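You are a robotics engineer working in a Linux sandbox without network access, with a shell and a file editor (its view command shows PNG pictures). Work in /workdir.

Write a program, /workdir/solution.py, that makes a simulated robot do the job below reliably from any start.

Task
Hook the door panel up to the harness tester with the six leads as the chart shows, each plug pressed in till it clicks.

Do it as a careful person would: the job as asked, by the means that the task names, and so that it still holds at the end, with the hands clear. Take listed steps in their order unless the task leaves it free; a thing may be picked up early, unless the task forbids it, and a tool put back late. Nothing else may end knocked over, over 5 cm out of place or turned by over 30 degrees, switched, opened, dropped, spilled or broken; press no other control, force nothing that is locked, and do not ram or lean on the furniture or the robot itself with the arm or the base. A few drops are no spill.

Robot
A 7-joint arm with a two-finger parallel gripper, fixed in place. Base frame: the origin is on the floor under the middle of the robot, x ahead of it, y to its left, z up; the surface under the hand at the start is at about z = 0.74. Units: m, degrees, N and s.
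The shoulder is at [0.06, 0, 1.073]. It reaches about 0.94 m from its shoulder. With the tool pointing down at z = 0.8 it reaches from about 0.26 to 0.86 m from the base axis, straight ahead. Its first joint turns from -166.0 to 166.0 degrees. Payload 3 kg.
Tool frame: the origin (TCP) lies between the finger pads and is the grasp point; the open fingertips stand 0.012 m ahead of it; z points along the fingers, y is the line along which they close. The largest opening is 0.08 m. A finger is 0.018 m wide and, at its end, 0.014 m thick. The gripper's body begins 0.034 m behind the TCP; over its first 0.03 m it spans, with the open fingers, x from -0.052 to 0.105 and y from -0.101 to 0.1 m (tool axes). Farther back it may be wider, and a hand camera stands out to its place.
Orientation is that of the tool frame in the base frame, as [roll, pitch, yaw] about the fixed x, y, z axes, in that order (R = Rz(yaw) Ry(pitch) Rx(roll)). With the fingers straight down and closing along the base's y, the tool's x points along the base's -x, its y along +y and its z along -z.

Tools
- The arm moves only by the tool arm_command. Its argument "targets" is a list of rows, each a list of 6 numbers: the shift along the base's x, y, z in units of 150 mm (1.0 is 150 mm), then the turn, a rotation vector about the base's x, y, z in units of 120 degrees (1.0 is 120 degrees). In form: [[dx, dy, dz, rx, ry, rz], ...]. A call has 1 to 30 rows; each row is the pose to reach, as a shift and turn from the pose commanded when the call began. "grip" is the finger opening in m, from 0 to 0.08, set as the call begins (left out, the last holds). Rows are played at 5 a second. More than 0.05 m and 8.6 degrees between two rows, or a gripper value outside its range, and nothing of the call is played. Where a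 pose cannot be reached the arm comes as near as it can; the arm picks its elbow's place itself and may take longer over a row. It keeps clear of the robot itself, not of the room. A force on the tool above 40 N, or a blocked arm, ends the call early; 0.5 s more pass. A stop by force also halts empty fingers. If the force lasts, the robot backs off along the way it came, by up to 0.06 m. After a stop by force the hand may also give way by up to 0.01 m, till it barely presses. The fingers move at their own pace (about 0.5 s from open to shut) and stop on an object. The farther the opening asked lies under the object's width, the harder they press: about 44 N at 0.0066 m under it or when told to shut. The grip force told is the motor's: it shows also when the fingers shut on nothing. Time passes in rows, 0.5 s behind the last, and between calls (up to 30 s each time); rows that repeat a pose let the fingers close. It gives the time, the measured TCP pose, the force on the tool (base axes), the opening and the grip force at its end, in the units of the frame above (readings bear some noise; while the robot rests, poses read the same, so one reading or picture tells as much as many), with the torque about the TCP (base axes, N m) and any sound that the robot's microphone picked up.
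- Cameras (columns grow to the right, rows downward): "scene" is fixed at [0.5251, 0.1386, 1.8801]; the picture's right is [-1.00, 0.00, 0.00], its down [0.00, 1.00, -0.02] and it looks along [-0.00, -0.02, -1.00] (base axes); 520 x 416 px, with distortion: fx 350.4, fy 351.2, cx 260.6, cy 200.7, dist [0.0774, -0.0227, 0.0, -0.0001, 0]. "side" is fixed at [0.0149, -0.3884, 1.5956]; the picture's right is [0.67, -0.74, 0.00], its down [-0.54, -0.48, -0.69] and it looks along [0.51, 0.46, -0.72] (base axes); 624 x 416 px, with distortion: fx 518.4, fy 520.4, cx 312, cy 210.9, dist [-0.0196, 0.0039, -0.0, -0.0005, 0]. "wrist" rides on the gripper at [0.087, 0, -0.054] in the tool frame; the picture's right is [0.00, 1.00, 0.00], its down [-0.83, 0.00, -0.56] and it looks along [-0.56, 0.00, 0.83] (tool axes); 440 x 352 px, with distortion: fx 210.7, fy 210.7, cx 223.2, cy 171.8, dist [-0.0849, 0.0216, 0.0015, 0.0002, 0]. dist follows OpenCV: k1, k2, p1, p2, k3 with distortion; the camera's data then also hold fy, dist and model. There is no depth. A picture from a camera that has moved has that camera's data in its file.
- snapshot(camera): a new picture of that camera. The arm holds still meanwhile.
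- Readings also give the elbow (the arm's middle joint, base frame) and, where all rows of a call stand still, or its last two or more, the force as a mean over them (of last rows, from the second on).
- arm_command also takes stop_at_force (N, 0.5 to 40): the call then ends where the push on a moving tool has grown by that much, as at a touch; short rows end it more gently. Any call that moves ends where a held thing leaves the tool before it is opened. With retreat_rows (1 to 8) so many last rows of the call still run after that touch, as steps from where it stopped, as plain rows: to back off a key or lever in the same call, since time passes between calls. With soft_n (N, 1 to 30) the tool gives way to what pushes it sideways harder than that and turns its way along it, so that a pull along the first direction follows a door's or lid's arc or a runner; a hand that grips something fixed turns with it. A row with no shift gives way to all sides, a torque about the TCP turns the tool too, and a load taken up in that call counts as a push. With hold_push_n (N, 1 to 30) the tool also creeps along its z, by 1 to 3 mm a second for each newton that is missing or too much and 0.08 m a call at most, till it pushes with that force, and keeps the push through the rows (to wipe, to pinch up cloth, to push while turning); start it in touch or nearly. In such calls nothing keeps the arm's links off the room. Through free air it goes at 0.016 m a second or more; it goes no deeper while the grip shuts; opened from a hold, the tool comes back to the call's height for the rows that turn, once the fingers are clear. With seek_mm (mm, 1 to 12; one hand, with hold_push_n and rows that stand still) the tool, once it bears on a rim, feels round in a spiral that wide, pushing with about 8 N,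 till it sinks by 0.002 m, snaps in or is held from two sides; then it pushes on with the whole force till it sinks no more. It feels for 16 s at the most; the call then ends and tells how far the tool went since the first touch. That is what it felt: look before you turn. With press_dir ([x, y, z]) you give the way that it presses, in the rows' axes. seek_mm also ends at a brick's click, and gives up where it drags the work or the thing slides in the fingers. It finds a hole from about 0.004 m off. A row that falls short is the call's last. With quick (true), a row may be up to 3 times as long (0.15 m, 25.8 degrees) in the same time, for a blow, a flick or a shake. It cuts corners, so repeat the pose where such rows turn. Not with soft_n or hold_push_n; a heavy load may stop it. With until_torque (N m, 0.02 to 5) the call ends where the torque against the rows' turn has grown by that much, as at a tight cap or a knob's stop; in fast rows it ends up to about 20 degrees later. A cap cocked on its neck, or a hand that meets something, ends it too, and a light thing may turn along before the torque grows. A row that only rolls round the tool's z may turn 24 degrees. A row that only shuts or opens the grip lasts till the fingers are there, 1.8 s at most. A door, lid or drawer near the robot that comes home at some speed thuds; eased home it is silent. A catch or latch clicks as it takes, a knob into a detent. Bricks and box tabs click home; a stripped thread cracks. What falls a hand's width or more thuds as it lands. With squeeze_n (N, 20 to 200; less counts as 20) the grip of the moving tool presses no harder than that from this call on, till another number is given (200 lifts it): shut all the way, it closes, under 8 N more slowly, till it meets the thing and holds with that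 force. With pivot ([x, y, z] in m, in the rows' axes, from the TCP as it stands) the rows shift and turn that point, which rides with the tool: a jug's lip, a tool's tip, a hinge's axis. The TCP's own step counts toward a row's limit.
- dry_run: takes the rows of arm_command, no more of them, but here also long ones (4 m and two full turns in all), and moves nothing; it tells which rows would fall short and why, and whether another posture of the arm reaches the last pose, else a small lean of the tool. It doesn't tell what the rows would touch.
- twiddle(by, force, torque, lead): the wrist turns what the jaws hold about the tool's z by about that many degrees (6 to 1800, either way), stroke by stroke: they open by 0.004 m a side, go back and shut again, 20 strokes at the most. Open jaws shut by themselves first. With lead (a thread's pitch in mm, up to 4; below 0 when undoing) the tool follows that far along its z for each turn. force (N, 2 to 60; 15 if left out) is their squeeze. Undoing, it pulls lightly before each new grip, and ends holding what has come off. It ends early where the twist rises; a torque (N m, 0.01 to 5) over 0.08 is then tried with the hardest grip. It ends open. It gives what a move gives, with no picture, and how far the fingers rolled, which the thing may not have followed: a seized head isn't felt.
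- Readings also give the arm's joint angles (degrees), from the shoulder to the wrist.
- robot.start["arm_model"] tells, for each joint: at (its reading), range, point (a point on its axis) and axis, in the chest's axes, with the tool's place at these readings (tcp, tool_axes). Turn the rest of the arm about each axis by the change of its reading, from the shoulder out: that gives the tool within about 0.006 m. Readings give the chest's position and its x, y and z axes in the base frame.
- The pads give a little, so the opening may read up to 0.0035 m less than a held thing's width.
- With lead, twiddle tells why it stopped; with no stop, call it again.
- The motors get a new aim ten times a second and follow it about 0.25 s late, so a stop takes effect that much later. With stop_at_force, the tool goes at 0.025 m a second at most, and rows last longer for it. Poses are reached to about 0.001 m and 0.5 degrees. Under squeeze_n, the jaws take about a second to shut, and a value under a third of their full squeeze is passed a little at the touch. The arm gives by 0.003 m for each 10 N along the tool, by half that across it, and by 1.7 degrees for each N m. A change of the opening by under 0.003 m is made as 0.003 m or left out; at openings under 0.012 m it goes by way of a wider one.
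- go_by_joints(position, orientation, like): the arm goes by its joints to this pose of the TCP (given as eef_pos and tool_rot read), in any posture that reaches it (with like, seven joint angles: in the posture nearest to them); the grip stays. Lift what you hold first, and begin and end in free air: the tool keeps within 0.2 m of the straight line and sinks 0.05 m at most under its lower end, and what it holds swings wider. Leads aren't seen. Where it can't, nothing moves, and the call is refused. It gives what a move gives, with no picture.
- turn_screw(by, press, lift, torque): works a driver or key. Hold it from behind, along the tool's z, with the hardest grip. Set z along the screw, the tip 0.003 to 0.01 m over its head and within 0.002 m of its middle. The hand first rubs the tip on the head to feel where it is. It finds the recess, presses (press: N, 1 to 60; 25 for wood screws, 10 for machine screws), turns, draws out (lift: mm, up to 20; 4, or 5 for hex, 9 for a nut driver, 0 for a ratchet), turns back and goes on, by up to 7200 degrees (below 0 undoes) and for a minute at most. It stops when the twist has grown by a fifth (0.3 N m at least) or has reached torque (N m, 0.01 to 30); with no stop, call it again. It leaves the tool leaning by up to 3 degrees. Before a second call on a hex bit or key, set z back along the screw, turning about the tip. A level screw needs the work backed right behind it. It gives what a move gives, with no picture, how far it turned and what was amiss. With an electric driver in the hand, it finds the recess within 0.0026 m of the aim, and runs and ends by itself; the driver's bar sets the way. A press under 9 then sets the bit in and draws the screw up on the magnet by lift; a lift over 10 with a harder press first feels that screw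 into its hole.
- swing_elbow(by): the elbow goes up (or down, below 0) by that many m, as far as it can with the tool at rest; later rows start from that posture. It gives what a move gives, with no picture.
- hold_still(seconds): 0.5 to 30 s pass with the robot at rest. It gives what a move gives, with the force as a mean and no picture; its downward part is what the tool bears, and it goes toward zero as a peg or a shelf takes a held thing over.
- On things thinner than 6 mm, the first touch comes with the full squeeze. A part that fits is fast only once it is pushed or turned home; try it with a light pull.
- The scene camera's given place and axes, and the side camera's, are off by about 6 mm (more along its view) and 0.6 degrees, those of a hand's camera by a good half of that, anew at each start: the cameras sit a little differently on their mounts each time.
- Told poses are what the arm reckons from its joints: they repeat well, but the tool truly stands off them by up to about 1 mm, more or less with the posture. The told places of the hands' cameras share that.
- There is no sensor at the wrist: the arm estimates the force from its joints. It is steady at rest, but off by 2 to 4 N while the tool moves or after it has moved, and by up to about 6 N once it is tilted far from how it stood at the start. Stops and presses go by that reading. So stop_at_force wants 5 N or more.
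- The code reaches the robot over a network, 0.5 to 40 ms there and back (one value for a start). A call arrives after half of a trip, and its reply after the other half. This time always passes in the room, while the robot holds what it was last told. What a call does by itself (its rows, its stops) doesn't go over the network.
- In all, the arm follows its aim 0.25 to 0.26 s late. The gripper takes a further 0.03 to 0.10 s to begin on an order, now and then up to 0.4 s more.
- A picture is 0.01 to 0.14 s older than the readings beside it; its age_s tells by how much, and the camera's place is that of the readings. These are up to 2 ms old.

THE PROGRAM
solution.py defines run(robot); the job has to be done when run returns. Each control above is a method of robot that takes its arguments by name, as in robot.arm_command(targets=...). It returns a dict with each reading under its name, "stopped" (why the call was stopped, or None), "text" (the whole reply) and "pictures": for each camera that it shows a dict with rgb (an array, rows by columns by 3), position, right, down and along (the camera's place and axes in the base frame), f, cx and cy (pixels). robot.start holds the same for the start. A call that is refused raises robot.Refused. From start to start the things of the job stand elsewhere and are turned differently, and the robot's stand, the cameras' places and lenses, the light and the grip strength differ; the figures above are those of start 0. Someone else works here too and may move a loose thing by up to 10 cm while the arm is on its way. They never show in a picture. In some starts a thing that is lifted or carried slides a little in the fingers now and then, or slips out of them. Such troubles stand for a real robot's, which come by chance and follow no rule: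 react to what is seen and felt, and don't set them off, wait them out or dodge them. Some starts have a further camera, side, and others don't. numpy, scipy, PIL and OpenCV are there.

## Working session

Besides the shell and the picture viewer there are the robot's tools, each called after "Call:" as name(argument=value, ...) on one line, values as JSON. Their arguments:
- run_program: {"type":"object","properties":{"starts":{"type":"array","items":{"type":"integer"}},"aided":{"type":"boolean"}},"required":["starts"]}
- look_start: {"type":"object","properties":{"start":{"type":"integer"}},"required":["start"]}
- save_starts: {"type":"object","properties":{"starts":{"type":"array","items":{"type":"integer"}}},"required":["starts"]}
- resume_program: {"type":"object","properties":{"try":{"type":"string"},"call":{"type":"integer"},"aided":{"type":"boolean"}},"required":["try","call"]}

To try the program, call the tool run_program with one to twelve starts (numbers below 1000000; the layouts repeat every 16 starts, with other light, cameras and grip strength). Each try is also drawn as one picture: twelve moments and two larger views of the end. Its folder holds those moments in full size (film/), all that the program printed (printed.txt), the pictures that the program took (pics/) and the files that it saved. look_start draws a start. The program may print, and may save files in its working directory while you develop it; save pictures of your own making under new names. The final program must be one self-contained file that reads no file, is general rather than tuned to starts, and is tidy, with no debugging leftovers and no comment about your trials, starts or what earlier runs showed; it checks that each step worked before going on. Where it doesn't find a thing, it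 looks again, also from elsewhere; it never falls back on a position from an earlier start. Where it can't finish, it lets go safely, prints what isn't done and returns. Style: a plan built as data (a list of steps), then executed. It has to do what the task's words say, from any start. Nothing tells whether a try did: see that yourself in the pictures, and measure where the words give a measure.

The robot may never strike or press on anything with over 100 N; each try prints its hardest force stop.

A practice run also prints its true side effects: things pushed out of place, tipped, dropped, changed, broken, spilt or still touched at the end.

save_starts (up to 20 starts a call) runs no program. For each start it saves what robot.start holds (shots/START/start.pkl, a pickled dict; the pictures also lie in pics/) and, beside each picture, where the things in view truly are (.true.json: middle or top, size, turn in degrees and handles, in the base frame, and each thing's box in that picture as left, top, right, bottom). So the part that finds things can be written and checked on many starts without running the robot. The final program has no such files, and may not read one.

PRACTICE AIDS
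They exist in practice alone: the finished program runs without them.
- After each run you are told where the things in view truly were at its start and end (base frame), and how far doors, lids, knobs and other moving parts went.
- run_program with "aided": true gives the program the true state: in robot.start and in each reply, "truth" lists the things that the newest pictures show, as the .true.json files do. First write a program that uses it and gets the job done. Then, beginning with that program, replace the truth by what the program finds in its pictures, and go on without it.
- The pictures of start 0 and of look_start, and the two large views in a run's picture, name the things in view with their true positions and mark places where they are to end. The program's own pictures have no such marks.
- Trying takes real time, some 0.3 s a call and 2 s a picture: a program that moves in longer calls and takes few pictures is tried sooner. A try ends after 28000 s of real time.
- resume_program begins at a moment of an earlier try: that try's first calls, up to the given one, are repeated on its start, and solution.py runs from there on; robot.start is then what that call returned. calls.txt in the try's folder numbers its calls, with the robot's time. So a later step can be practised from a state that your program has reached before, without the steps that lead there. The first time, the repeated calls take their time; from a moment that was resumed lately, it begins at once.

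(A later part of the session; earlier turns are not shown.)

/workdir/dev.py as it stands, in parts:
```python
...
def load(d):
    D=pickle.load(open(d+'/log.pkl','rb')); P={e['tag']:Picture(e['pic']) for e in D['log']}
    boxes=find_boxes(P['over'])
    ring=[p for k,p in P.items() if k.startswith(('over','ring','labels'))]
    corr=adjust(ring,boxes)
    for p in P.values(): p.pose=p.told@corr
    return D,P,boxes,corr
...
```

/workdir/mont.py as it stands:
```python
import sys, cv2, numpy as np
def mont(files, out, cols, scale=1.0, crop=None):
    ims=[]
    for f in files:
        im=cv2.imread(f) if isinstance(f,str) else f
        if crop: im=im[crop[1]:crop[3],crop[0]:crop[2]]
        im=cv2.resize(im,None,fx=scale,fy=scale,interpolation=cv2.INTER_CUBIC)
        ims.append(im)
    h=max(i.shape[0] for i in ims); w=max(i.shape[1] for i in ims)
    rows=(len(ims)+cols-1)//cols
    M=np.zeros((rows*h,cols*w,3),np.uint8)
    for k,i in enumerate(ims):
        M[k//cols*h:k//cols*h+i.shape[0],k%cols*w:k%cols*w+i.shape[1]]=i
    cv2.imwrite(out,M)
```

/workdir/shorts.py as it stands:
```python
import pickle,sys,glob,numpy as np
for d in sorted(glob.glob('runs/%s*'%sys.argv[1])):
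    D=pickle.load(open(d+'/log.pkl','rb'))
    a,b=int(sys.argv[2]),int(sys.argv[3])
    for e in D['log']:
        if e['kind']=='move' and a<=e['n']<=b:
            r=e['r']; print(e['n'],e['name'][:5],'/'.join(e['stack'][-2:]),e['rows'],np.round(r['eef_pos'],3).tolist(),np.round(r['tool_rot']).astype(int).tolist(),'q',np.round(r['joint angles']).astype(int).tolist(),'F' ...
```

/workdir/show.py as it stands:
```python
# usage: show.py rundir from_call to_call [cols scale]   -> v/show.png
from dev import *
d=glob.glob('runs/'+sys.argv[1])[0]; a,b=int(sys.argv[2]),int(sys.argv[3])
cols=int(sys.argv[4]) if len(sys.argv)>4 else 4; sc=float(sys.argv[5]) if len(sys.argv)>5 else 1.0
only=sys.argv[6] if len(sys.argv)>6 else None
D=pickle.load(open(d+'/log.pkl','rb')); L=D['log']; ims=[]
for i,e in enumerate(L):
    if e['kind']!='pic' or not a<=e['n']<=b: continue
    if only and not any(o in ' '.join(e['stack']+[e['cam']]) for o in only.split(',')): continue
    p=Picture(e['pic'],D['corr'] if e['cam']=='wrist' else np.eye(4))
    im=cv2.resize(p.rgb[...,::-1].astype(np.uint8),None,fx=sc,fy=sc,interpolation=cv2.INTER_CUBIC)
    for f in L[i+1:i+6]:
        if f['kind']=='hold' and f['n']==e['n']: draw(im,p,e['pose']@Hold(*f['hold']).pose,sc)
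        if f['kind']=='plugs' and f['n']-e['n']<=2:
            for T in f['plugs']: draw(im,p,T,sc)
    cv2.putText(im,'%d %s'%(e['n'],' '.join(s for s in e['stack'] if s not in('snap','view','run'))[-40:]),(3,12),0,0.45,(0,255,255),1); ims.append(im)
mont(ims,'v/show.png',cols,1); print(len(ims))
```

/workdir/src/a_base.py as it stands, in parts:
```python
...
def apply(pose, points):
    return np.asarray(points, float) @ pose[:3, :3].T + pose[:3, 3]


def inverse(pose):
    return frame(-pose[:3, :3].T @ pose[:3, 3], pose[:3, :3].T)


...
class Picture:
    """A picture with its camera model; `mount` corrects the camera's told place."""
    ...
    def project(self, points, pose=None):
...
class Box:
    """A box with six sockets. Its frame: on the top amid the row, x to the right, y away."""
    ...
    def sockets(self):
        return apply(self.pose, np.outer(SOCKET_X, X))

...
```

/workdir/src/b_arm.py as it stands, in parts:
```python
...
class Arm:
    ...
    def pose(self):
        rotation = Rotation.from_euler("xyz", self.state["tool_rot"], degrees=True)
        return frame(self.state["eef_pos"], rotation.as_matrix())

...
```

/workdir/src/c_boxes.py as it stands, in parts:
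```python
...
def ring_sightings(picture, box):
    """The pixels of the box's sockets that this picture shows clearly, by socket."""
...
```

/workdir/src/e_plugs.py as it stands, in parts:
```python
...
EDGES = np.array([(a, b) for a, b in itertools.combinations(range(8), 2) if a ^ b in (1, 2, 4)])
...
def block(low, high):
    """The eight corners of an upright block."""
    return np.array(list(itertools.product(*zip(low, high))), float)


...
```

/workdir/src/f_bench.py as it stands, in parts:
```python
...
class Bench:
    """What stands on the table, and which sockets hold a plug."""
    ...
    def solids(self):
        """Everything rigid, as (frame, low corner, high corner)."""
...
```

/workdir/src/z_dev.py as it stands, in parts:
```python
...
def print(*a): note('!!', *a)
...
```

View /workdir/start0/pics/000_side.png

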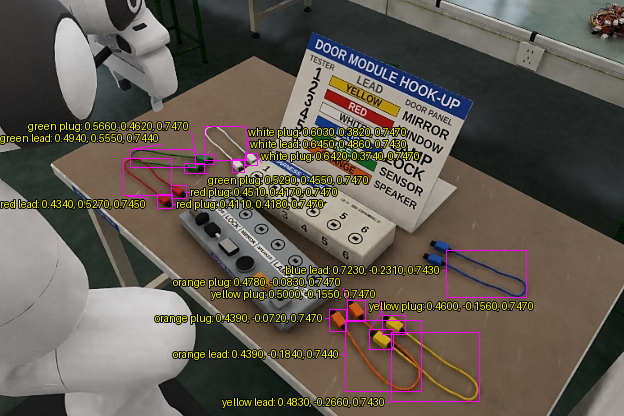

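```bash
cd /workdir && ls runs | tail -12; cat runs/015_start0/notes.txt | cut -c1-190 | uniq -c | sed 's/^ *1 //' | head -150
```

```text
010_start4
011_start0
011_start10
012_start10
013_start10
014_start10
015_start0
015_start1
015_start10
015_start12
015_start7
015_start9
['orange', 'white', 'green', 'yellow', 'blue', 'red'] {'yellow': [0.31, 0.04], 'white': [0.55, 0.22], 'blue': [0.25, 0.23], 'orange': [0.23, -0.02], 'red': [-0.27, -0.08], 'green': [-0.32, 0
== orange panel 4 call 23 t 43 q [58, 51, -22, 48, 18, 98, 5]
  grasp@27 plug [0.235, 0.023, 0.007] r 0.49 head 172 pitch 0 xup 1.00 | ang 60 w1 lean 30 open 27 of 2 err [[0.2, -0.5, 0.5]]
  hold@34 [1.7, 0.3, 13.2] 53 w1 guess [1.0, 12.0] 60 match 0.33 0.33 | err [0.2, 1.4, -0.4] tilt 83 true 90
  hold@39 [-7.1, 0.4, 13.9] 19 w1 guess [-6.0, 18.0] 12 match 0.34 0.34 | err [0.4, 1.0, -2.1] tilt 19 true 19
  hold@43 [-7.5, 0.3, 14.7] 19 w1 guess [-7.0, 14.0] 19 match 0.31 0.31 | err [-0.6, 0.1, -0.2] tilt 1 true 0
   call 46 press_home F [3, 1, -4] stopped in row 5: it sank and bears again, or is held from two sides;  snap [-0.7, -0.2, -8.4]
   call 47 let_go/ease F [3, 2, -11]   []
== orange tester 6 call 49 t 94 q [147, 44, -120, 160, 50, 35, -8]
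  grasp@54 plug [0.24, 0.14, 0.018] r 0.60 head 13 pitch -43 xup 0.73 | ang 50 w1 lean 3 open 27 of 1 err [[0.6, 0.9, 1.0]]
  hold@61 [3.9, -0.3, 6.2] 47 w1 guess [4.0, 6.0] 50 match 0.35 0.35 | err [1.2, -0.1, 0.2] tilt 44 true 50
  hold@67 [-3.1, 0.3, 7.5] 17 w1 guess [-1.0, 9.0] 12 match 0.33 0.34 | err [1.3, 0.4, -1.1] tilt 17 true 19
  hold@70 [-3.6, 0.3, 8.0] 17 w1 guess [-3.0, 7.0] 17 match 0.34 0.34 | err [1.0, 0.1, -0.9] tilt 0 true 3
   call 73 press_home F [0, 1, -1] stopped in row 5: it sank and bears again, or is held from two sides;  snap [-1.2, 0.0, -8.9]
   call 74 let_go/ease F [0, 1, -10]   []
== white panel 5 call 76 t 142 q [63, -21, -66, 145, -36, 30, 25]
   call 80 locate/look_at/travel F [0, 7, 1] stopped in row 5: the force on the tool passed its limit at 46 N (the   []
!! the arm stopped: stopped in row 5: the force on the tool passed its limit at 46 N (the readings are from after the stop); the commanded pose is now the measured one; looking from elsewher
   call 85 locate/look_at/travel F [-2, 3, 0] stopped in row 3: the force on the tool passed its limit at 40 N (the   []
!! the arm stopped: stopped in row 3: the force on the tool passed its limit at 40 N (the readings are from after the stop); the commanded pose is now the measured one; looking from elsewher
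   call 92 locate/look_at/travel F [0, 2, -1] stopped in row 4: the force on the tool passed its limit at 40 N (the   []
!! the arm stopped: stopped in row 4: the force on the tool passed its limit at 40 N (the readings are from after the stop); the commanded pose is now the measured one; looking from elsewher
  grasp@104 plug [-0.253, 0.094, 0.007] r 0.72 head -5 pitch 0 xup 1.00 | ang 60 w1 lean 30 open 27 of 2 err [[1.2, 1.0, 0.5]]
  hold@111 [3.1, -0.4, 13.6] 53 w1 guess [1.0, 12.0] 60 match 0.32 0.32 | err [-0.3, -0.5, -0.3] tilt 83 true 90
  hold@116 [-5.5, -0.3, 15.3] 12 w1 guess [-5.0, 19.0] 12 match 0.32 0.32 | err [1.5, -0.5, -2.1] tilt 11 true 13
  hold@122 [-5.5, -0.3, 15.0] 12 w1 guess [-5.0, 15.0] 12 match 0.36 0.36 | err [2.4, -0.1, -1.9] tilt 0 true 1
   call 125 press_home F [0, 2, 1] stopped in row 5: it sank and bears again, or is held from two sides;  snap [1.3, 0.4, -8.8]
   call 126 let_go/ease F [1, 2, -10]   []
== white tester 3 call 128 t 229 q [67, -14, -59, 135, -9, 66, -158]
  grasp@134 plug [0.319, -0.111, 0.007] r 0.37 head -10 pitch 0 xup 1.00 | ang 80 w1 lean 10 open 27 of 1 err [[1.2, 0.8, 0.5]]
  hold@141 [7.5, -0.2, 9.4] 73 w1 guess [4.0, 10.0] 80 match 0.36 0.36 | err [1.7, -0.5, -0.1] tilt 83 true 90
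  hold@147 [-5.4, -0.2, 12.1] 19 w1 guess [-3.0, 19.0] 12 match 0.25 0.25 | err [0.1, 0.4, -1.7] tilt 18 true 20
  hold@150 [-5.5, -0.5, 13.1] 24 w1 guess [-5.0, 12.0] 19 match 0.25 0.26 | err [-0.6, -1.0, -1.2] tilt 5 true 5
   call 153 press_home F [1, 0, 1] stopped in row 5: it sank and bears again, or is held from two sides;  snap [-0.8, -0.3, -9.4]
== green panel 6 call 156 t 282 q [33, -7, -16, 146, -27, 19, 40]
  grasp@160 plug [-0.327, 0.044, 0.009] r 0.73 head 33 pitch 0 xup 0.00 | ang 60 w0 lean 30 open 24 of 2 err [[0.2, 1.4, 2.0]]
  hold@167 [2.2, -0.0, 12.9] 53 w1 guess [1.0, 11.0] 60 match 0.33 0.33 | err [-0.0, 0.1, 0.2] tilt 83 true 90
  hold@172 [-6.5, 0.0, 15.1] 17 w1 guess [-5.0, 18.0] 12 match 0.32 0.32 | err [0.7, -0.9, -0.5] tilt 17 true 17
  hold@178 [-6.1, 0.1, 14.7] 19 w1 guess [-6.0, 15.0] 17 match 0.29 0.29 | err [-0.6, -0.6, -1.1] tilt 2 true 1
   call 181 press_home F [0, 1, -2] stopped in row 5: it sank and bears again, or is held from two sides;   [-2.6, -0.3, -8.6]
   call 182 press_home/rock F [-4, -1, 29]  snap []
== green tester 5 call 185 t 343 q [-22, -36, 31, 167, 31, 27, -12]
  grasp@194 plug [0.355, 0.032, 0.007] r 0.52 head -10 pitch 0 xup 1.00 | ang 60 w1 lean 32 open 29 of 1 err [[1.5, 0.1, -3.5]]
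  hold@201 [-0.5, -0.0, 14.8] 51 w1 guess [-2.0, 17.0] 60 match 0.31 0.31 | err [-0.7, -0.3, 0.0] tilt 81 true 88
  hold@207 [-9.7, 0.5, 16.7] 14 w1 guess [-7.0, 19.0] 12 match 0.33 0.33 | err [-1.4, 0.9, -0.7] tilt 14 true 14
  hold@210 [-10.5, 0.2, 17.3] 15 w1 guess [-10.0, 17.0] 14 match 0.29 0.29 | err [-3.0, -0.3, 0.3] tilt 1 true 1
   call 213 press_home F [-2, 0, 2] stopped in row 5: it sank and bears again, or is held from two sides;  snap [0.4, -0.7, -5.9]
== yellow panel 3 call 216 t 403 q [-19, -10, 26, 146, 10, 27, -2]
  grasp@221 plug [0.309, 0.016, 0.007] r 0.49 head -174 pitch 0 xup 1.00 | ang 60 w1 lean 30 open 27 of 2 err [[1.0, -1.1, 0.5]]
  hold@228 [1.2, 0.3, 12.0] 53 w1 guess [1.0, 12.0] 60 match 0.33 0.33 | err [-0.5, 1.0, -0.6] tilt 84 true 90
  hold@233 [-7.0, 0.4, 13.3] 16 w1 guess [-6.0, 16.0] 12 match 0.33 0.33 | err [0.1, 0.7, -1.9] tilt 16 true 17
  hold@239 [-4.1, 0.1, 10.7] 12 w1 guess [-7.0, 13.0] 16 match 0.34 0.34 | err [1.6, 0.1, -3.9] tilt 4 true 2
   call 242 press_home F [0, 0, 3] stopped in row 5: it sank and bears again, or is held from two sides;  snap [-5.4, 0.4, -12.2]
== yellow tester 1 call 245 t 460 q [-1, -20, 28, 153, 4, 32, 29]
  grasp@250 plug [-0.255, 0.066, 0.02] r 0.70 head -165 pitch -41 xup 0.71 | ang -50 w1 lean 15 open 27 of 1 err [[0.3, -0.6, 1.4]]
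  hold@257 [-5.0, -0.0, 1.5] -52 w1 guess [-4.0, 6.0] -50 match 0.15 0.16 | err [-0.9, -0.6, -7.3] tilt 52 true 52
  hold@262 [2.4, 0.3, 12.4] -25 w1 guess [-0.0, 4.0] -12 match 0.29 0.29 | err [-2.6, 0.9, 1.2] tilt 25 true 25
  hold@267 [4.3, 0.5, 12.8] -15 w1 guess [5.0, 13.0] -12 match 0.33 0.33 | err [-2.3, 0.8, 1.4] tilt 15 true 14
  hold@270 [4.3, 0.3, 12.6] -15 w1 guess [4.0, 13.0] -15 match 0.32 0.32 | err [-2.9, -0.5, 1.0] tilt 0 true 1
   call 273 press_home F [0, 1, -2] stopped in row 5: it sank and bears again, or is held from two sides;   [3.7, 1.0, -7.8]
   call 274 press_home/rock F [-13, -6, 29]   []
   call 275 press_home/rock F [-18, -7, 28]   []
   call 276 press_home/rock F [-22, -7, 28]   []
   call 277 press_home/rock F [-14, -6, 29]   []
   call 278 press_home/rock F [-10, -3, 26]   []
   call 279 press_home/rock F [-7, -4, 28]  snap []
== blue panel 2 call 282 t 525 q [22, 21, 5, 99, 4, 73, 24]
  grasp@286 plug [0.255, 0.231, 0.009] r 0.69 head -161 pitch 0 xup 0.00 | ang 60 w0 lean 30 open 24 of 2 err []
  hold@293 [1.6, 0.6, 12.7] 52 w1 guess [1.0, 11.0] 60 match 0.36 0.36 
  hold@298 [-7.3, 0.2, 13.9] 16 w1 guess [-5.0, 17.0] 12 match 0.36 0.36 
  hold@304 [-7.2, 0.3, 14.3] 21 w1 guess [-7.0, 14.0] 16 match 0.32 0.32 
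   call 307 press_home F [0, 0, 2] stopped in row 5: it sank and bears again, or is held from two sides;  snap [-0.1, 0.0, -7.3]
== blue tester 4 call 310 t 579 q [58, -16, -27, 150, -41, 32, 70]
  grasp@315 plug [-0.301, 0.076, 0.013] r 0.74 head -176 pitch -22 xup 0.05 | ang 30 w0 lean 38 open 24 of 1 err []
  hold@322 [3.3, 0.5, 10.8] 28 w1 guess [1.0, 9.0] 30 match 0.37 0.37 
  hold@328 [-0.6, -0.1, 12.6] 13 w1 guess [-0.0, 12.0] 12 match 0.36 0.36 
  hold@331 [0.1, 0.2, 11.8] 11 w1 guess [-1.0, 13.0] 13 match 0.29 0.29 
   call 334 press_home F [-1, 2, 2] stopped in row 5: it sank and bears again, or is held from two sides;  snap [0.0, -0.8, -10.4]
== red panel 1 call 337 t 626 q [25, 10, -14, 114, 5, 68, -173]
  grasp@341 plug [-0.245, -0.038, 0.007] r 0.62 head -95 pitch 0 xup 1.00 | ang 70 w1 lean 20 open 27 of 2 err [[0.7, 1.0, -1.5]]
   call 344 pick F [-1, 2, -1] stopped in row 1: the force on the tool passed its limit at 40 N (the   []
!! red lead to panel socket 1: the arm stopped: stopped in row 1: the force on the tool passed its limit at 40 N (the readings are from after the stop); the commanded pose is now the measure
== red panel 1 call 346 t 642 q [48, 20, -13, 101, 19, 75, 36]
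  grasp@350 plug [-0.245, -0.041, 0.02] r 0.62 head 3 pitch -3 xup 0.91 | ang 60 w1 lean 29 open 29 of 2 err [[1.9, -4.5, 10.3]]
   call 354 pick/creep F [-1, -2, -1] stopped in row 1: the force on the tool changed by as much as was aske  []
!! red lead to panel socket 1: something was in the way
== red panel 1 call 356 t 658 q [50, 30, -1, 85, -10, 92, -44]
  grasp@360 plug [-0.244, -0.038, 0.007] r 0.62 head -96 pitch 0 xup 1.00 | ang -70 w1 lean 20 open 27 of 2 err [[1.4, 1.1, -1.5]]
   call 364 pick F [-1, 0, 0] stopped in row 1: the force on the tool passed its limit at 40 N (the   []
!! red lead to panel socket 1: the arm stopped: stopped in row 1: the force on the tool passed its limit at 40 N (the readings are from after the stop); the commanded pose is now the measure
== red panel 1 call 366 t 677 q [45, 18, -10, 104, 20, 72, -138]
  grasp@370 plug [-0.266, -0.059, 0.007] r 0.62 head -3 pitch 0 xup 1.00 | ang 60 w1 lean 30 open 27 of 2 err [[7.7, -6.7, -4.5]]
   call 374 pick/creep F [-1, -2, -2] stopped in row 1: the force on the tool changed by as much as was aske  []
!! red lead to panel socket 1: something was in the way
== red panel 1 call 376 t 692 q [71, 30, -21, 87, -7, 88, -35]
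  grasp@380 plug [-0.244, -0.04, 0.009] r 0.61 head 34 pitch 0 xup 0.00 | ang 60 w0 lean 32 open 26 of 2 err [[6.2, -4.8, 0.0]]
   call 384 pick/creep F [-1, 0, 0] stopped in row 1: the force on the tool passed its limit at 40 N (the   []
!! red lead to panel socket 1: something was in the way
   call 385 recover/let_go F [0, 10, 2]   []
== red panel 1 call 386 t 707 q [82, 0, -32, 135, -48, 34, -67]
  grasp@391 plug [-0.258, -0.062, 0.011] r 0.61 head -106 pitch -12 xup 0.03 | ang 70 w0 lean 13 open 26 of 2 err [[2.2, -0.5, 1.0]]
!! red lead to panel socket 1: the fingers closed to 0.0210 m, which is no plug
!!!! gave up red all tries failed
END seated 10 t 741 cpu 34
```

```bash
cd /workdir && python show.py 015_start0 337 392 4 0.9 && python shorts.py 015_start0 340 346; ls runs/015_start0 runs/015_start0/film | head -40
```

```text
17
340 arm_c look_at/travel 7 [0.41, 0.499, 0.903] [180, -15, -135] q [60, 30, -7, 100, 7, 66, 6] F [-1, 0, -1] o 80.0 
342 arm_c pick/travel 17 [0.497, 0.392, 0.804] [-180, -20, 168] q [49, 37, -12, 107, 28, 54, 31] F [-1, 1, 0] o 27.4 
344 arm_c pick 1 [0.492, 0.392, 0.789] [-180, -20, 172] q [49, 38, -11, 106, 27, 54, 29] F [-1, 2, -1] o 27.4 stopped in row 1: the force on
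345 arm_c recover/let_go 1 [0.492, 0.393, 0.789] [-180, -20, 172] q [49, 38, -11, 106, 27, 53, 28] F [-1, 2, -1] o 39.3 
346 arm_c recover/let_go 10 [0.505, 0.39, 1.0] [180, -20, 172] q [48, 20, -13, 101, 19, 75, 36] F [-1, 2, 0] o 39.4 
runs/015_start0:
calls.txt
film
film.png
log.pkl
notes.txt
pics
printed.txt
solution.py

runs/015_start0/film:
00_0s.png
01_27s.png
02_69s.png
03_94s.png
04_137s.png
05_175s.png
06_249s.png
07_315s.png
08_444s.png
09_551s.png
10_720s.png
11_741s.png
```

View /workdir/v/show.png

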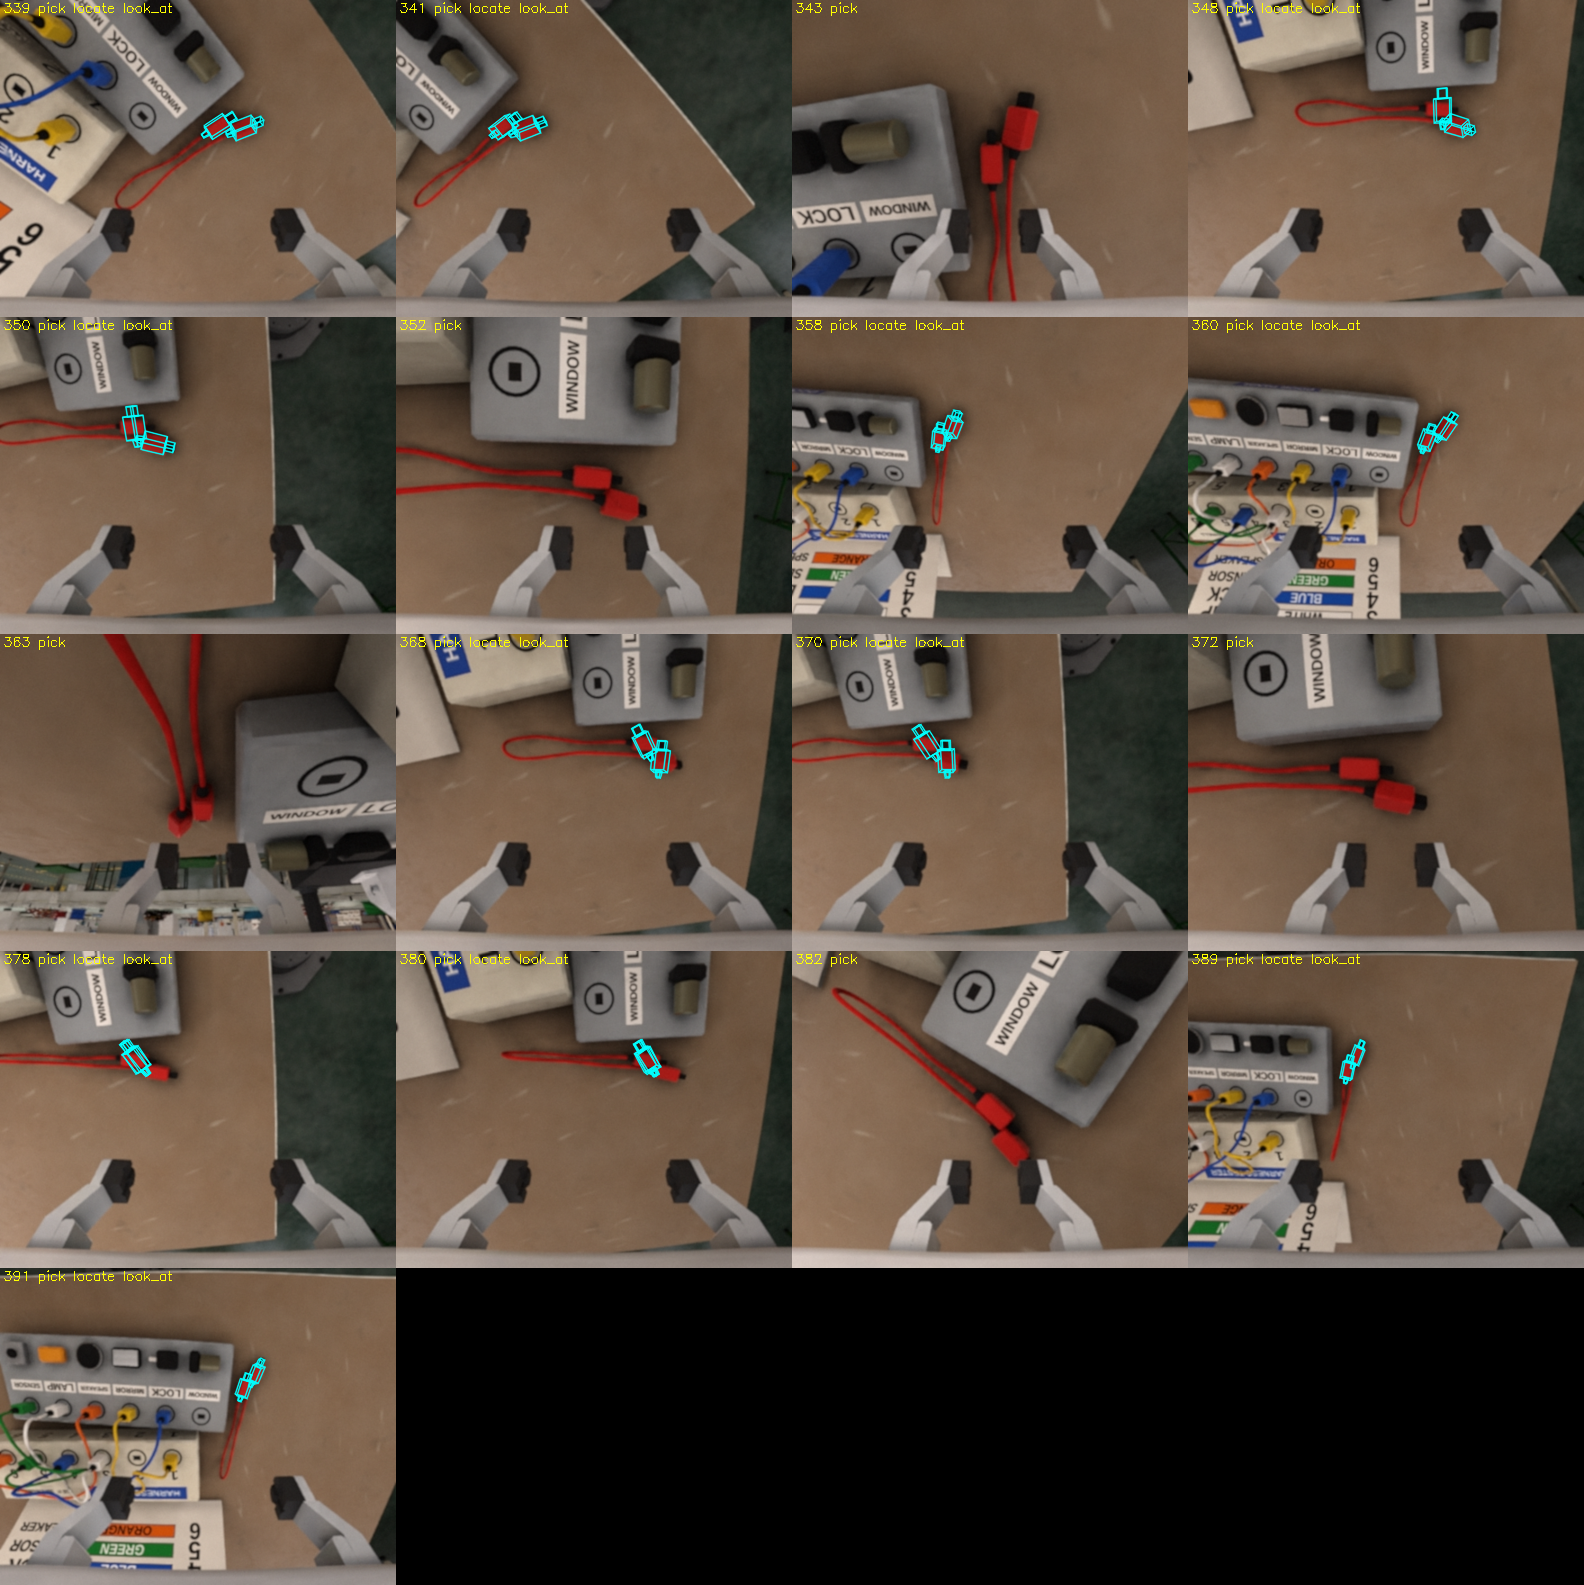

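```bash
cd /workdir && cat dev.py; cat > t_boxmove.py <<'EOF'
from dev import *
for d in sorted(glob.glob('runs/%s*'%sys.argv[1])):
    D=pickle.load(open(d+'/log.pkl','rb')); L=D['log']
    T,P=Box('tester',*D['bench'][0]),Box('panel',*D['bench'][1])
    out=[]
    for e in L:
        if e['kind']!='pic' or e['cam']!='wrist': continue
        p=Picture(e['pic'],D['corr'])
        s=''
        for b in (T,P):
            r=ring_sightings(p,b)
            if len(r)>=2:
                eye, rays = p.pose[:3, 3], p.rays(list(r.values()))
                off = eye + rays * (b.place[2] - eye[2]) / rays[:, 2:] - b.sockets[list(r)]
                s+=' %s%s'%(b.name[0],np.round(np.median(off,0)[:2]@b.pose[:2,:2]*1000).astype(int).tolist())
        if s: out.append('%d%s'%(e['n'],s))
    print(d,'; '.join(out[::3]).replace(', ',','))
EOF
python t_boxmove.py 015_start0; cat runs/015_start0/printed.txt | tail -30 | cut -c1-200
```

```text
import pickle,sys,time,glob,json
for f in sorted(glob.glob('/workdir/src/[a-y]_*.py')): exec(open(f).read(),globals())
from mont import mont
np.set_printoptions(precision=4,suppress=True,linewidth=160)
def load(d):
    D=pickle.load(open(d+'/log.pkl','rb')); P={e['tag']:Picture(e['pic']) for e in D['log']}
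    boxes=find_boxes(P['over'])
    ring=[p for k,p in P.items() if k.startswith(('over','ring','labels'))]
    corr=adjust(ring,boxes)
    for p in P.values(): p.pose=p.told@corr
    return D,P,boxes,corr
def balance_of(p,panel):
    lab=p.sample(p.rgb,plane_points(panel.pose,np.arange(-0.16,0.16,0.001),np.arange(-0.04,-0.027,0.001))).reshape(-1,3)
    g=lab.sum(1); w=lab[g>np.percentile(g,70)].mean(0); return w.mean()/w
def draw(im,p,T,sc=1,col=(255,255,0),off=(0,0)):
    for part in PLUG_PARTS[:3]:
        uv=(p.project(apply(T,part))-off+0.5)*sc-0.5
        for a,b in EDGES: cv2.line(im,tuple(np.rint(uv[a]*16).astype(int)),tuple(np.rint(uv[b]*16).astype(int)),col,1,cv2.LINE_AA,4)
def crop(p,T,r=32,sc=4):
    u,v=np.rint(p.project(T[:3,3])).astype(int)
    big=cv2.copyMakeBorder(p.rgb[...,::-1].astype(np.uint8),400,400,400,400,0)
    u=np.clip(u,-300,700);v=np.clip(v,-300,600)
    im=cv2.resize(big[v-r+400:v+r+400,u-r+400:u+r+400],None,fx=sc,fy=sc,interpolation=cv2.INTER_CUBIC); draw(im,p,T,sc,off=(u-r,v-r)); return im
runs/015_start0 2 t[0,0] p[0,0]; 9 t[0,0] p[0,0]; 17 t[0,0] p[0,0]; 43 p[1,0]; 70 t[1,-1]; 98 t[0,0] p[0,0]; 150 t[0,0]; 267 p[1,0]; 331 t[0,0]
```

```bash
cd /workdir && cat > ovl.py <<'EOF'
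# usage: ovl.py rundir calls...   box model overlay
from dev import *
d=glob.glob('runs/'+sys.argv[1])[0]; calls=[int(a) for a in sys.argv[2:]]
D=pickle.load(open(d+'/log.pkl','rb')); L=D['log']; ims=[]
B=Bench(Box('tester',*D['bench'][0]),Box('panel',*D['bench'][1]),D['bench'][2]); sc=1.5
for e in L:
    if e['kind']!='pic' or e['n'] not in calls: continue
    p=Picture(e['pic'],D['corr'] if e['cam']=='wrist' else np.eye(4))
    im=cv2.resize(p.rgb[...,::-1].astype(np.uint8),None,fx=sc,fy=sc,interpolation=cv2.INTER_CUBIC)
    for pose,lo,hi in B.solids():
        c=apply(pose,block(lo,hi))
        for a,b in EDGES:
            pts=np.linspace(c[a],c[b],30); pts=pts[apply(inverse(p.pose),pts)[:,2]>0.02]
            if len(pts)>1: cv2.polylines(im,[np.rint((p.project(pts)+0.5)*sc).astype(np.int32)],False,(255,255,0),1)
    for b in (B.tester,B.panel):
        for s in b.sockets: cv2.circle(im,tuple(np.rint((p.project(s)+0.5)*sc).astype(int)),3,(0,0,255),1)
    cv2.putText(im,'%d'%e['n'],(3,12),0,0.45,(0,255,255),1); ims.append(im)
mont(ims,'v/show.png',3 if len(ims)>4 else 2,1)
EOF
python ovl.py 015_start0 104 339 343 391
```

```text
(no output)
```

View /workdir/v/show.png

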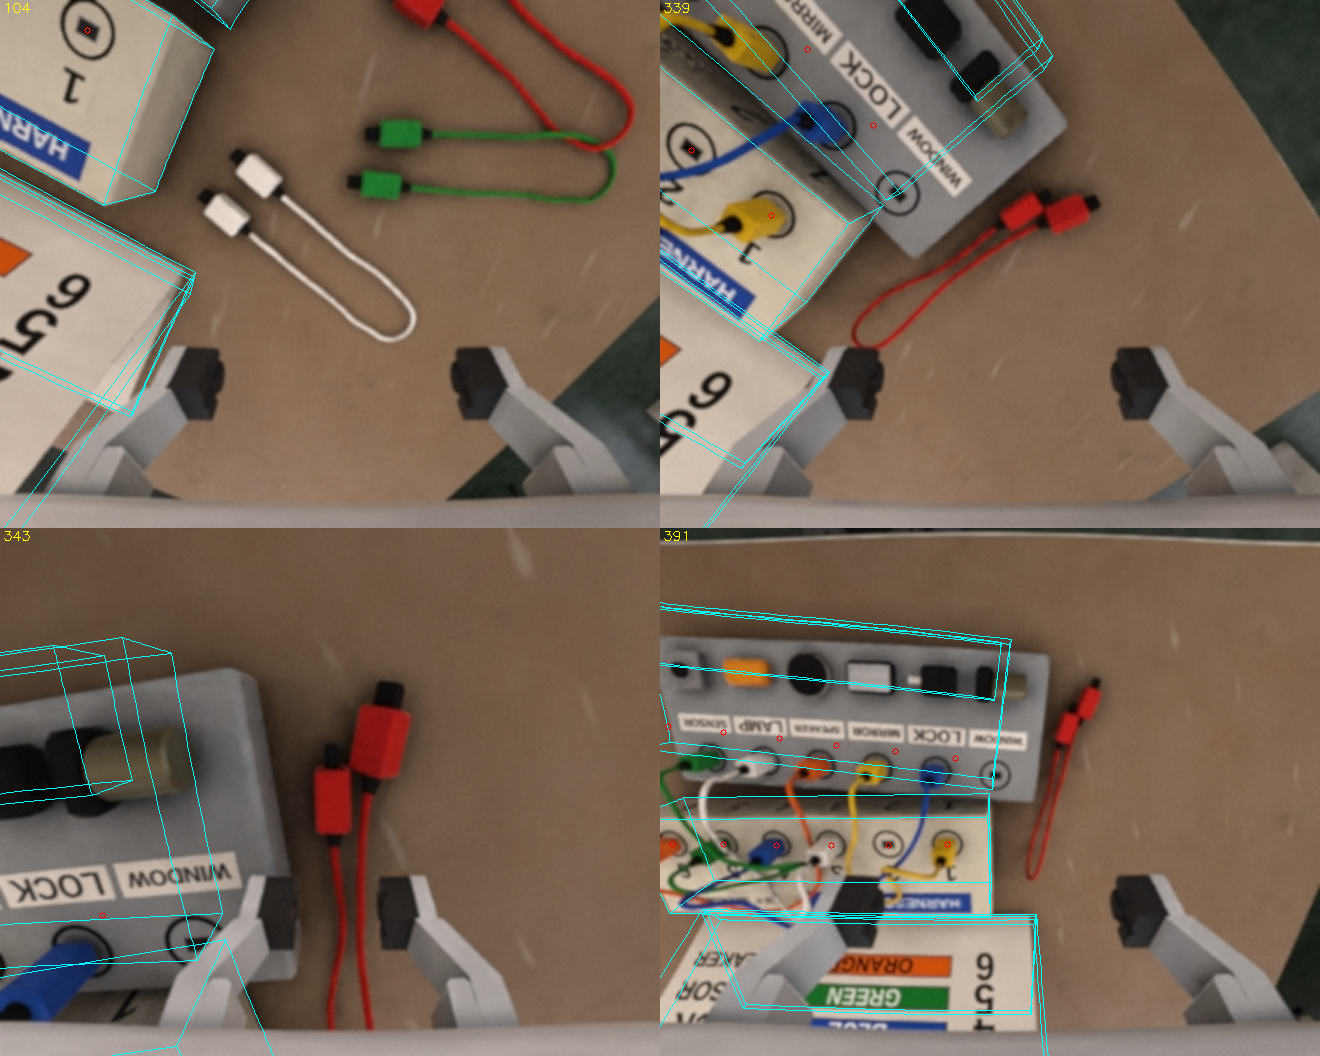

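```bash
cd /workdir && python shorts.py 015_start0 304 338 | cut -c1-150; grep -n "snapshot" runs/015_start0/calls.txt | sed -n '/^3[0-3][0-9]/p' | cut -c1-40 | tr '\n' ';'; python ovl.py 015_start0 304 313 315 317 322 328
```

```text
305 arm_c press_home 3 [0.481, 0.232, 0.829] [-180, 21, 173] q [49, 17, -24, 145, -58, 6, 91] F [1, 1, 0] o 17.2 
306 arm_c press_home 1 [0.48, 0.232, 0.812] [180, 21, 173] q [51, 21, -27, 143, -63, 2, 96] F [0, 0, 0] o 17.2 
307 arm_c press_home 5 [0.48, 0.232, 0.799] [179, 22, 173] q [62, 26, -38, 141, -72, -4, 108] F [0, 0, 2] o 17.2 stopped in row 5: it sank and 
308 arm_c let_go/ease 2 [0.48, 0.232, 0.799] [179, 22, 173] q [61, 26, -38, 141, -71, -3, 108] F [1, 1, -7] o 17.2 
309 arm_c let_go 1 [0.48, 0.233, 0.799] [179, 22, 173] q [61, 26, -38, 141, -71, -3, 107] F [-1, 0, 0] o 29.2 
310 arm_c let_go 10 [0.464, 0.234, 1.003] [179, 23, 173] q [58, -16, -27, 150, -41, 32, 70] F [-2, -1, -1] o 29.2 
311 swing raise_elbow 0 [0.464, 0.234, 1.003] [179, 23, 173] q [58, -16, -27, 150, -41, 32, 70] F [-1, -1, -1] o 29.2 
312 arm_c look_at/travel 14 [0.624, 0.441, 0.895] [-180, -15, -140] q [51, 55, -22, 62, 17, 82, -10] F [0, 0, -3] o 79.5 
314 arm_c look_at/travel 7 [0.533, 0.547, 0.895] [-180, -15, -140] q [59, 56, -18, 58, 17, 84, 2] F [-1, 0, 0] o 79.5 
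316 arm_c pick/travel 24 [0.592, 0.399, 0.798] [-177, -38, 84] q [53, 43, -22, 106, 87, 43, 61] F [0, 2, -1] o 24.2 
318 arm_c pick 1 [0.595, 0.414, 0.779] [-176, -38, 86] q [52, 47, -21, 101, 86, 44, 61] F [-1, 2, 0] o 24.2 
319 arm_c pick/creep 1 [0.593, 0.43, 0.759] [-177, -38, 86] q [52, 50, -19, 98, 87, 42, 61] F [-1, 2, 0] o 24.3 
320 arm_c pick/close_on 1 [0.593, 0.429, 0.76] [-177, -38, 86] q [52, 50, -19, 98, 88, 42, 61] F [-1, 3, 2] o 18.0 
321 arm_c pick 4 [0.593, 0.43, 0.819] [-177, -38, 86] q [53, 42, -21, 102, 82, 43, 66] F [-1, 4, -1] o 18.0 
323 arm_c stand_up/carry 26 [0.601, 0.351, 0.89] [-180, 10, -111] q [47, 28, -16, 111, 22, 36, -53] F [-4, -2, -3] o 18.0 
324 arm_c stand_up/carry 5 [0.606, 0.342, 0.856] [-180, 16, -89] q [35, 31, -5, 111, 30, 33, -84] F [-2, 0, -1] o 18.0 
325 arm_c stand_up/creep 1 [0.604, 0.333, 0.824] [-180, 16, -88] q [35, 34, -4, 111, 33, 31, -88] F [0, 1, 0] o 18.0 
326 arm_c stand_up 7 [0.604, 0.33, 0.83] [180, 1, -89] q [46, 36, -16, 107, 16, 39, -70] F [-3, 8, 1] o 17.7 
327 arm_c stand_up 4 [0.602, 0.341, 0.869] [179, 0, -89] q [48, 32, -17, 106, 13, 44, -67] F [-3, -1, -2] o 17.5 
329 arm_c carry 21 [0.582, 0.114, 0.883] [-180, 13, 1] q [28, 20, -17, 120, 11, 54, -177] F [-1, 0, -2] o 17.5 
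330 arm_c press_home 2 [0.582, 0.114, 0.882] [-180, 13, 1] q [28, 20, -17, 120, 11, 54, -177] F [-2, 1, -2] o 17.2 
332 arm_c press_home 3 [0.58, 0.112, 0.856] [180, 12, 1] q [28, 22, -16, 122, 11, 48, -177] F [0, 1, 0] o 17.2 
333 arm_c press_home 1 [0.58, 0.113, 0.839] [-180, 11, 1] q [27, 24, -15, 122, 12, 46, -178] F [-1, 1, 0] o 17.2 
334 arm_c press_home 5 [0.579, 0.112, 0.826] [180, 13, 1] q [26, 26, -14, 121, 12, 47, -178] F [-1, 2, 2] o 17.2 stopped in row 5: it sank and 
335 arm_c let_go/ease 2 [0.579, 0.112, 0.826] [-180, 13, 1] q [26, 26, -14, 121, 12, 46, -178] F [2, 2, -6] o 17.2 
336 arm_c let_go 1 [0.579, 0.112, 0.826] [-180, 13, 1] q [26, 26, -14, 121, 12, 47, -178] F [-1, 1, 2] o 29.2 
337 arm_c let_go 9 [0.589, 0.112, 1.002] [-180, 13, 1] q [25, 10, -14, 114, 5, 68, -173] F [0, 1, -1] o 29.2 
338 arm_c look_at/travel 24 [0.506, 0.401, 0.902] [-180, -15, -136] q [51, 29, -10, 102, 4, 64, -5] F [0, 0, -2] o 80.0 
304:304 567.5 s snapshot;313:313 583.5 s snapshot;315:315 585.5 s snapshot;317:317 591.3 s snapshot;322:322 596.1 s snapshot;328:328 608.7 s snapshot;331:331 614.6 s snapshot;339:339 631.6 s snapshot;
```

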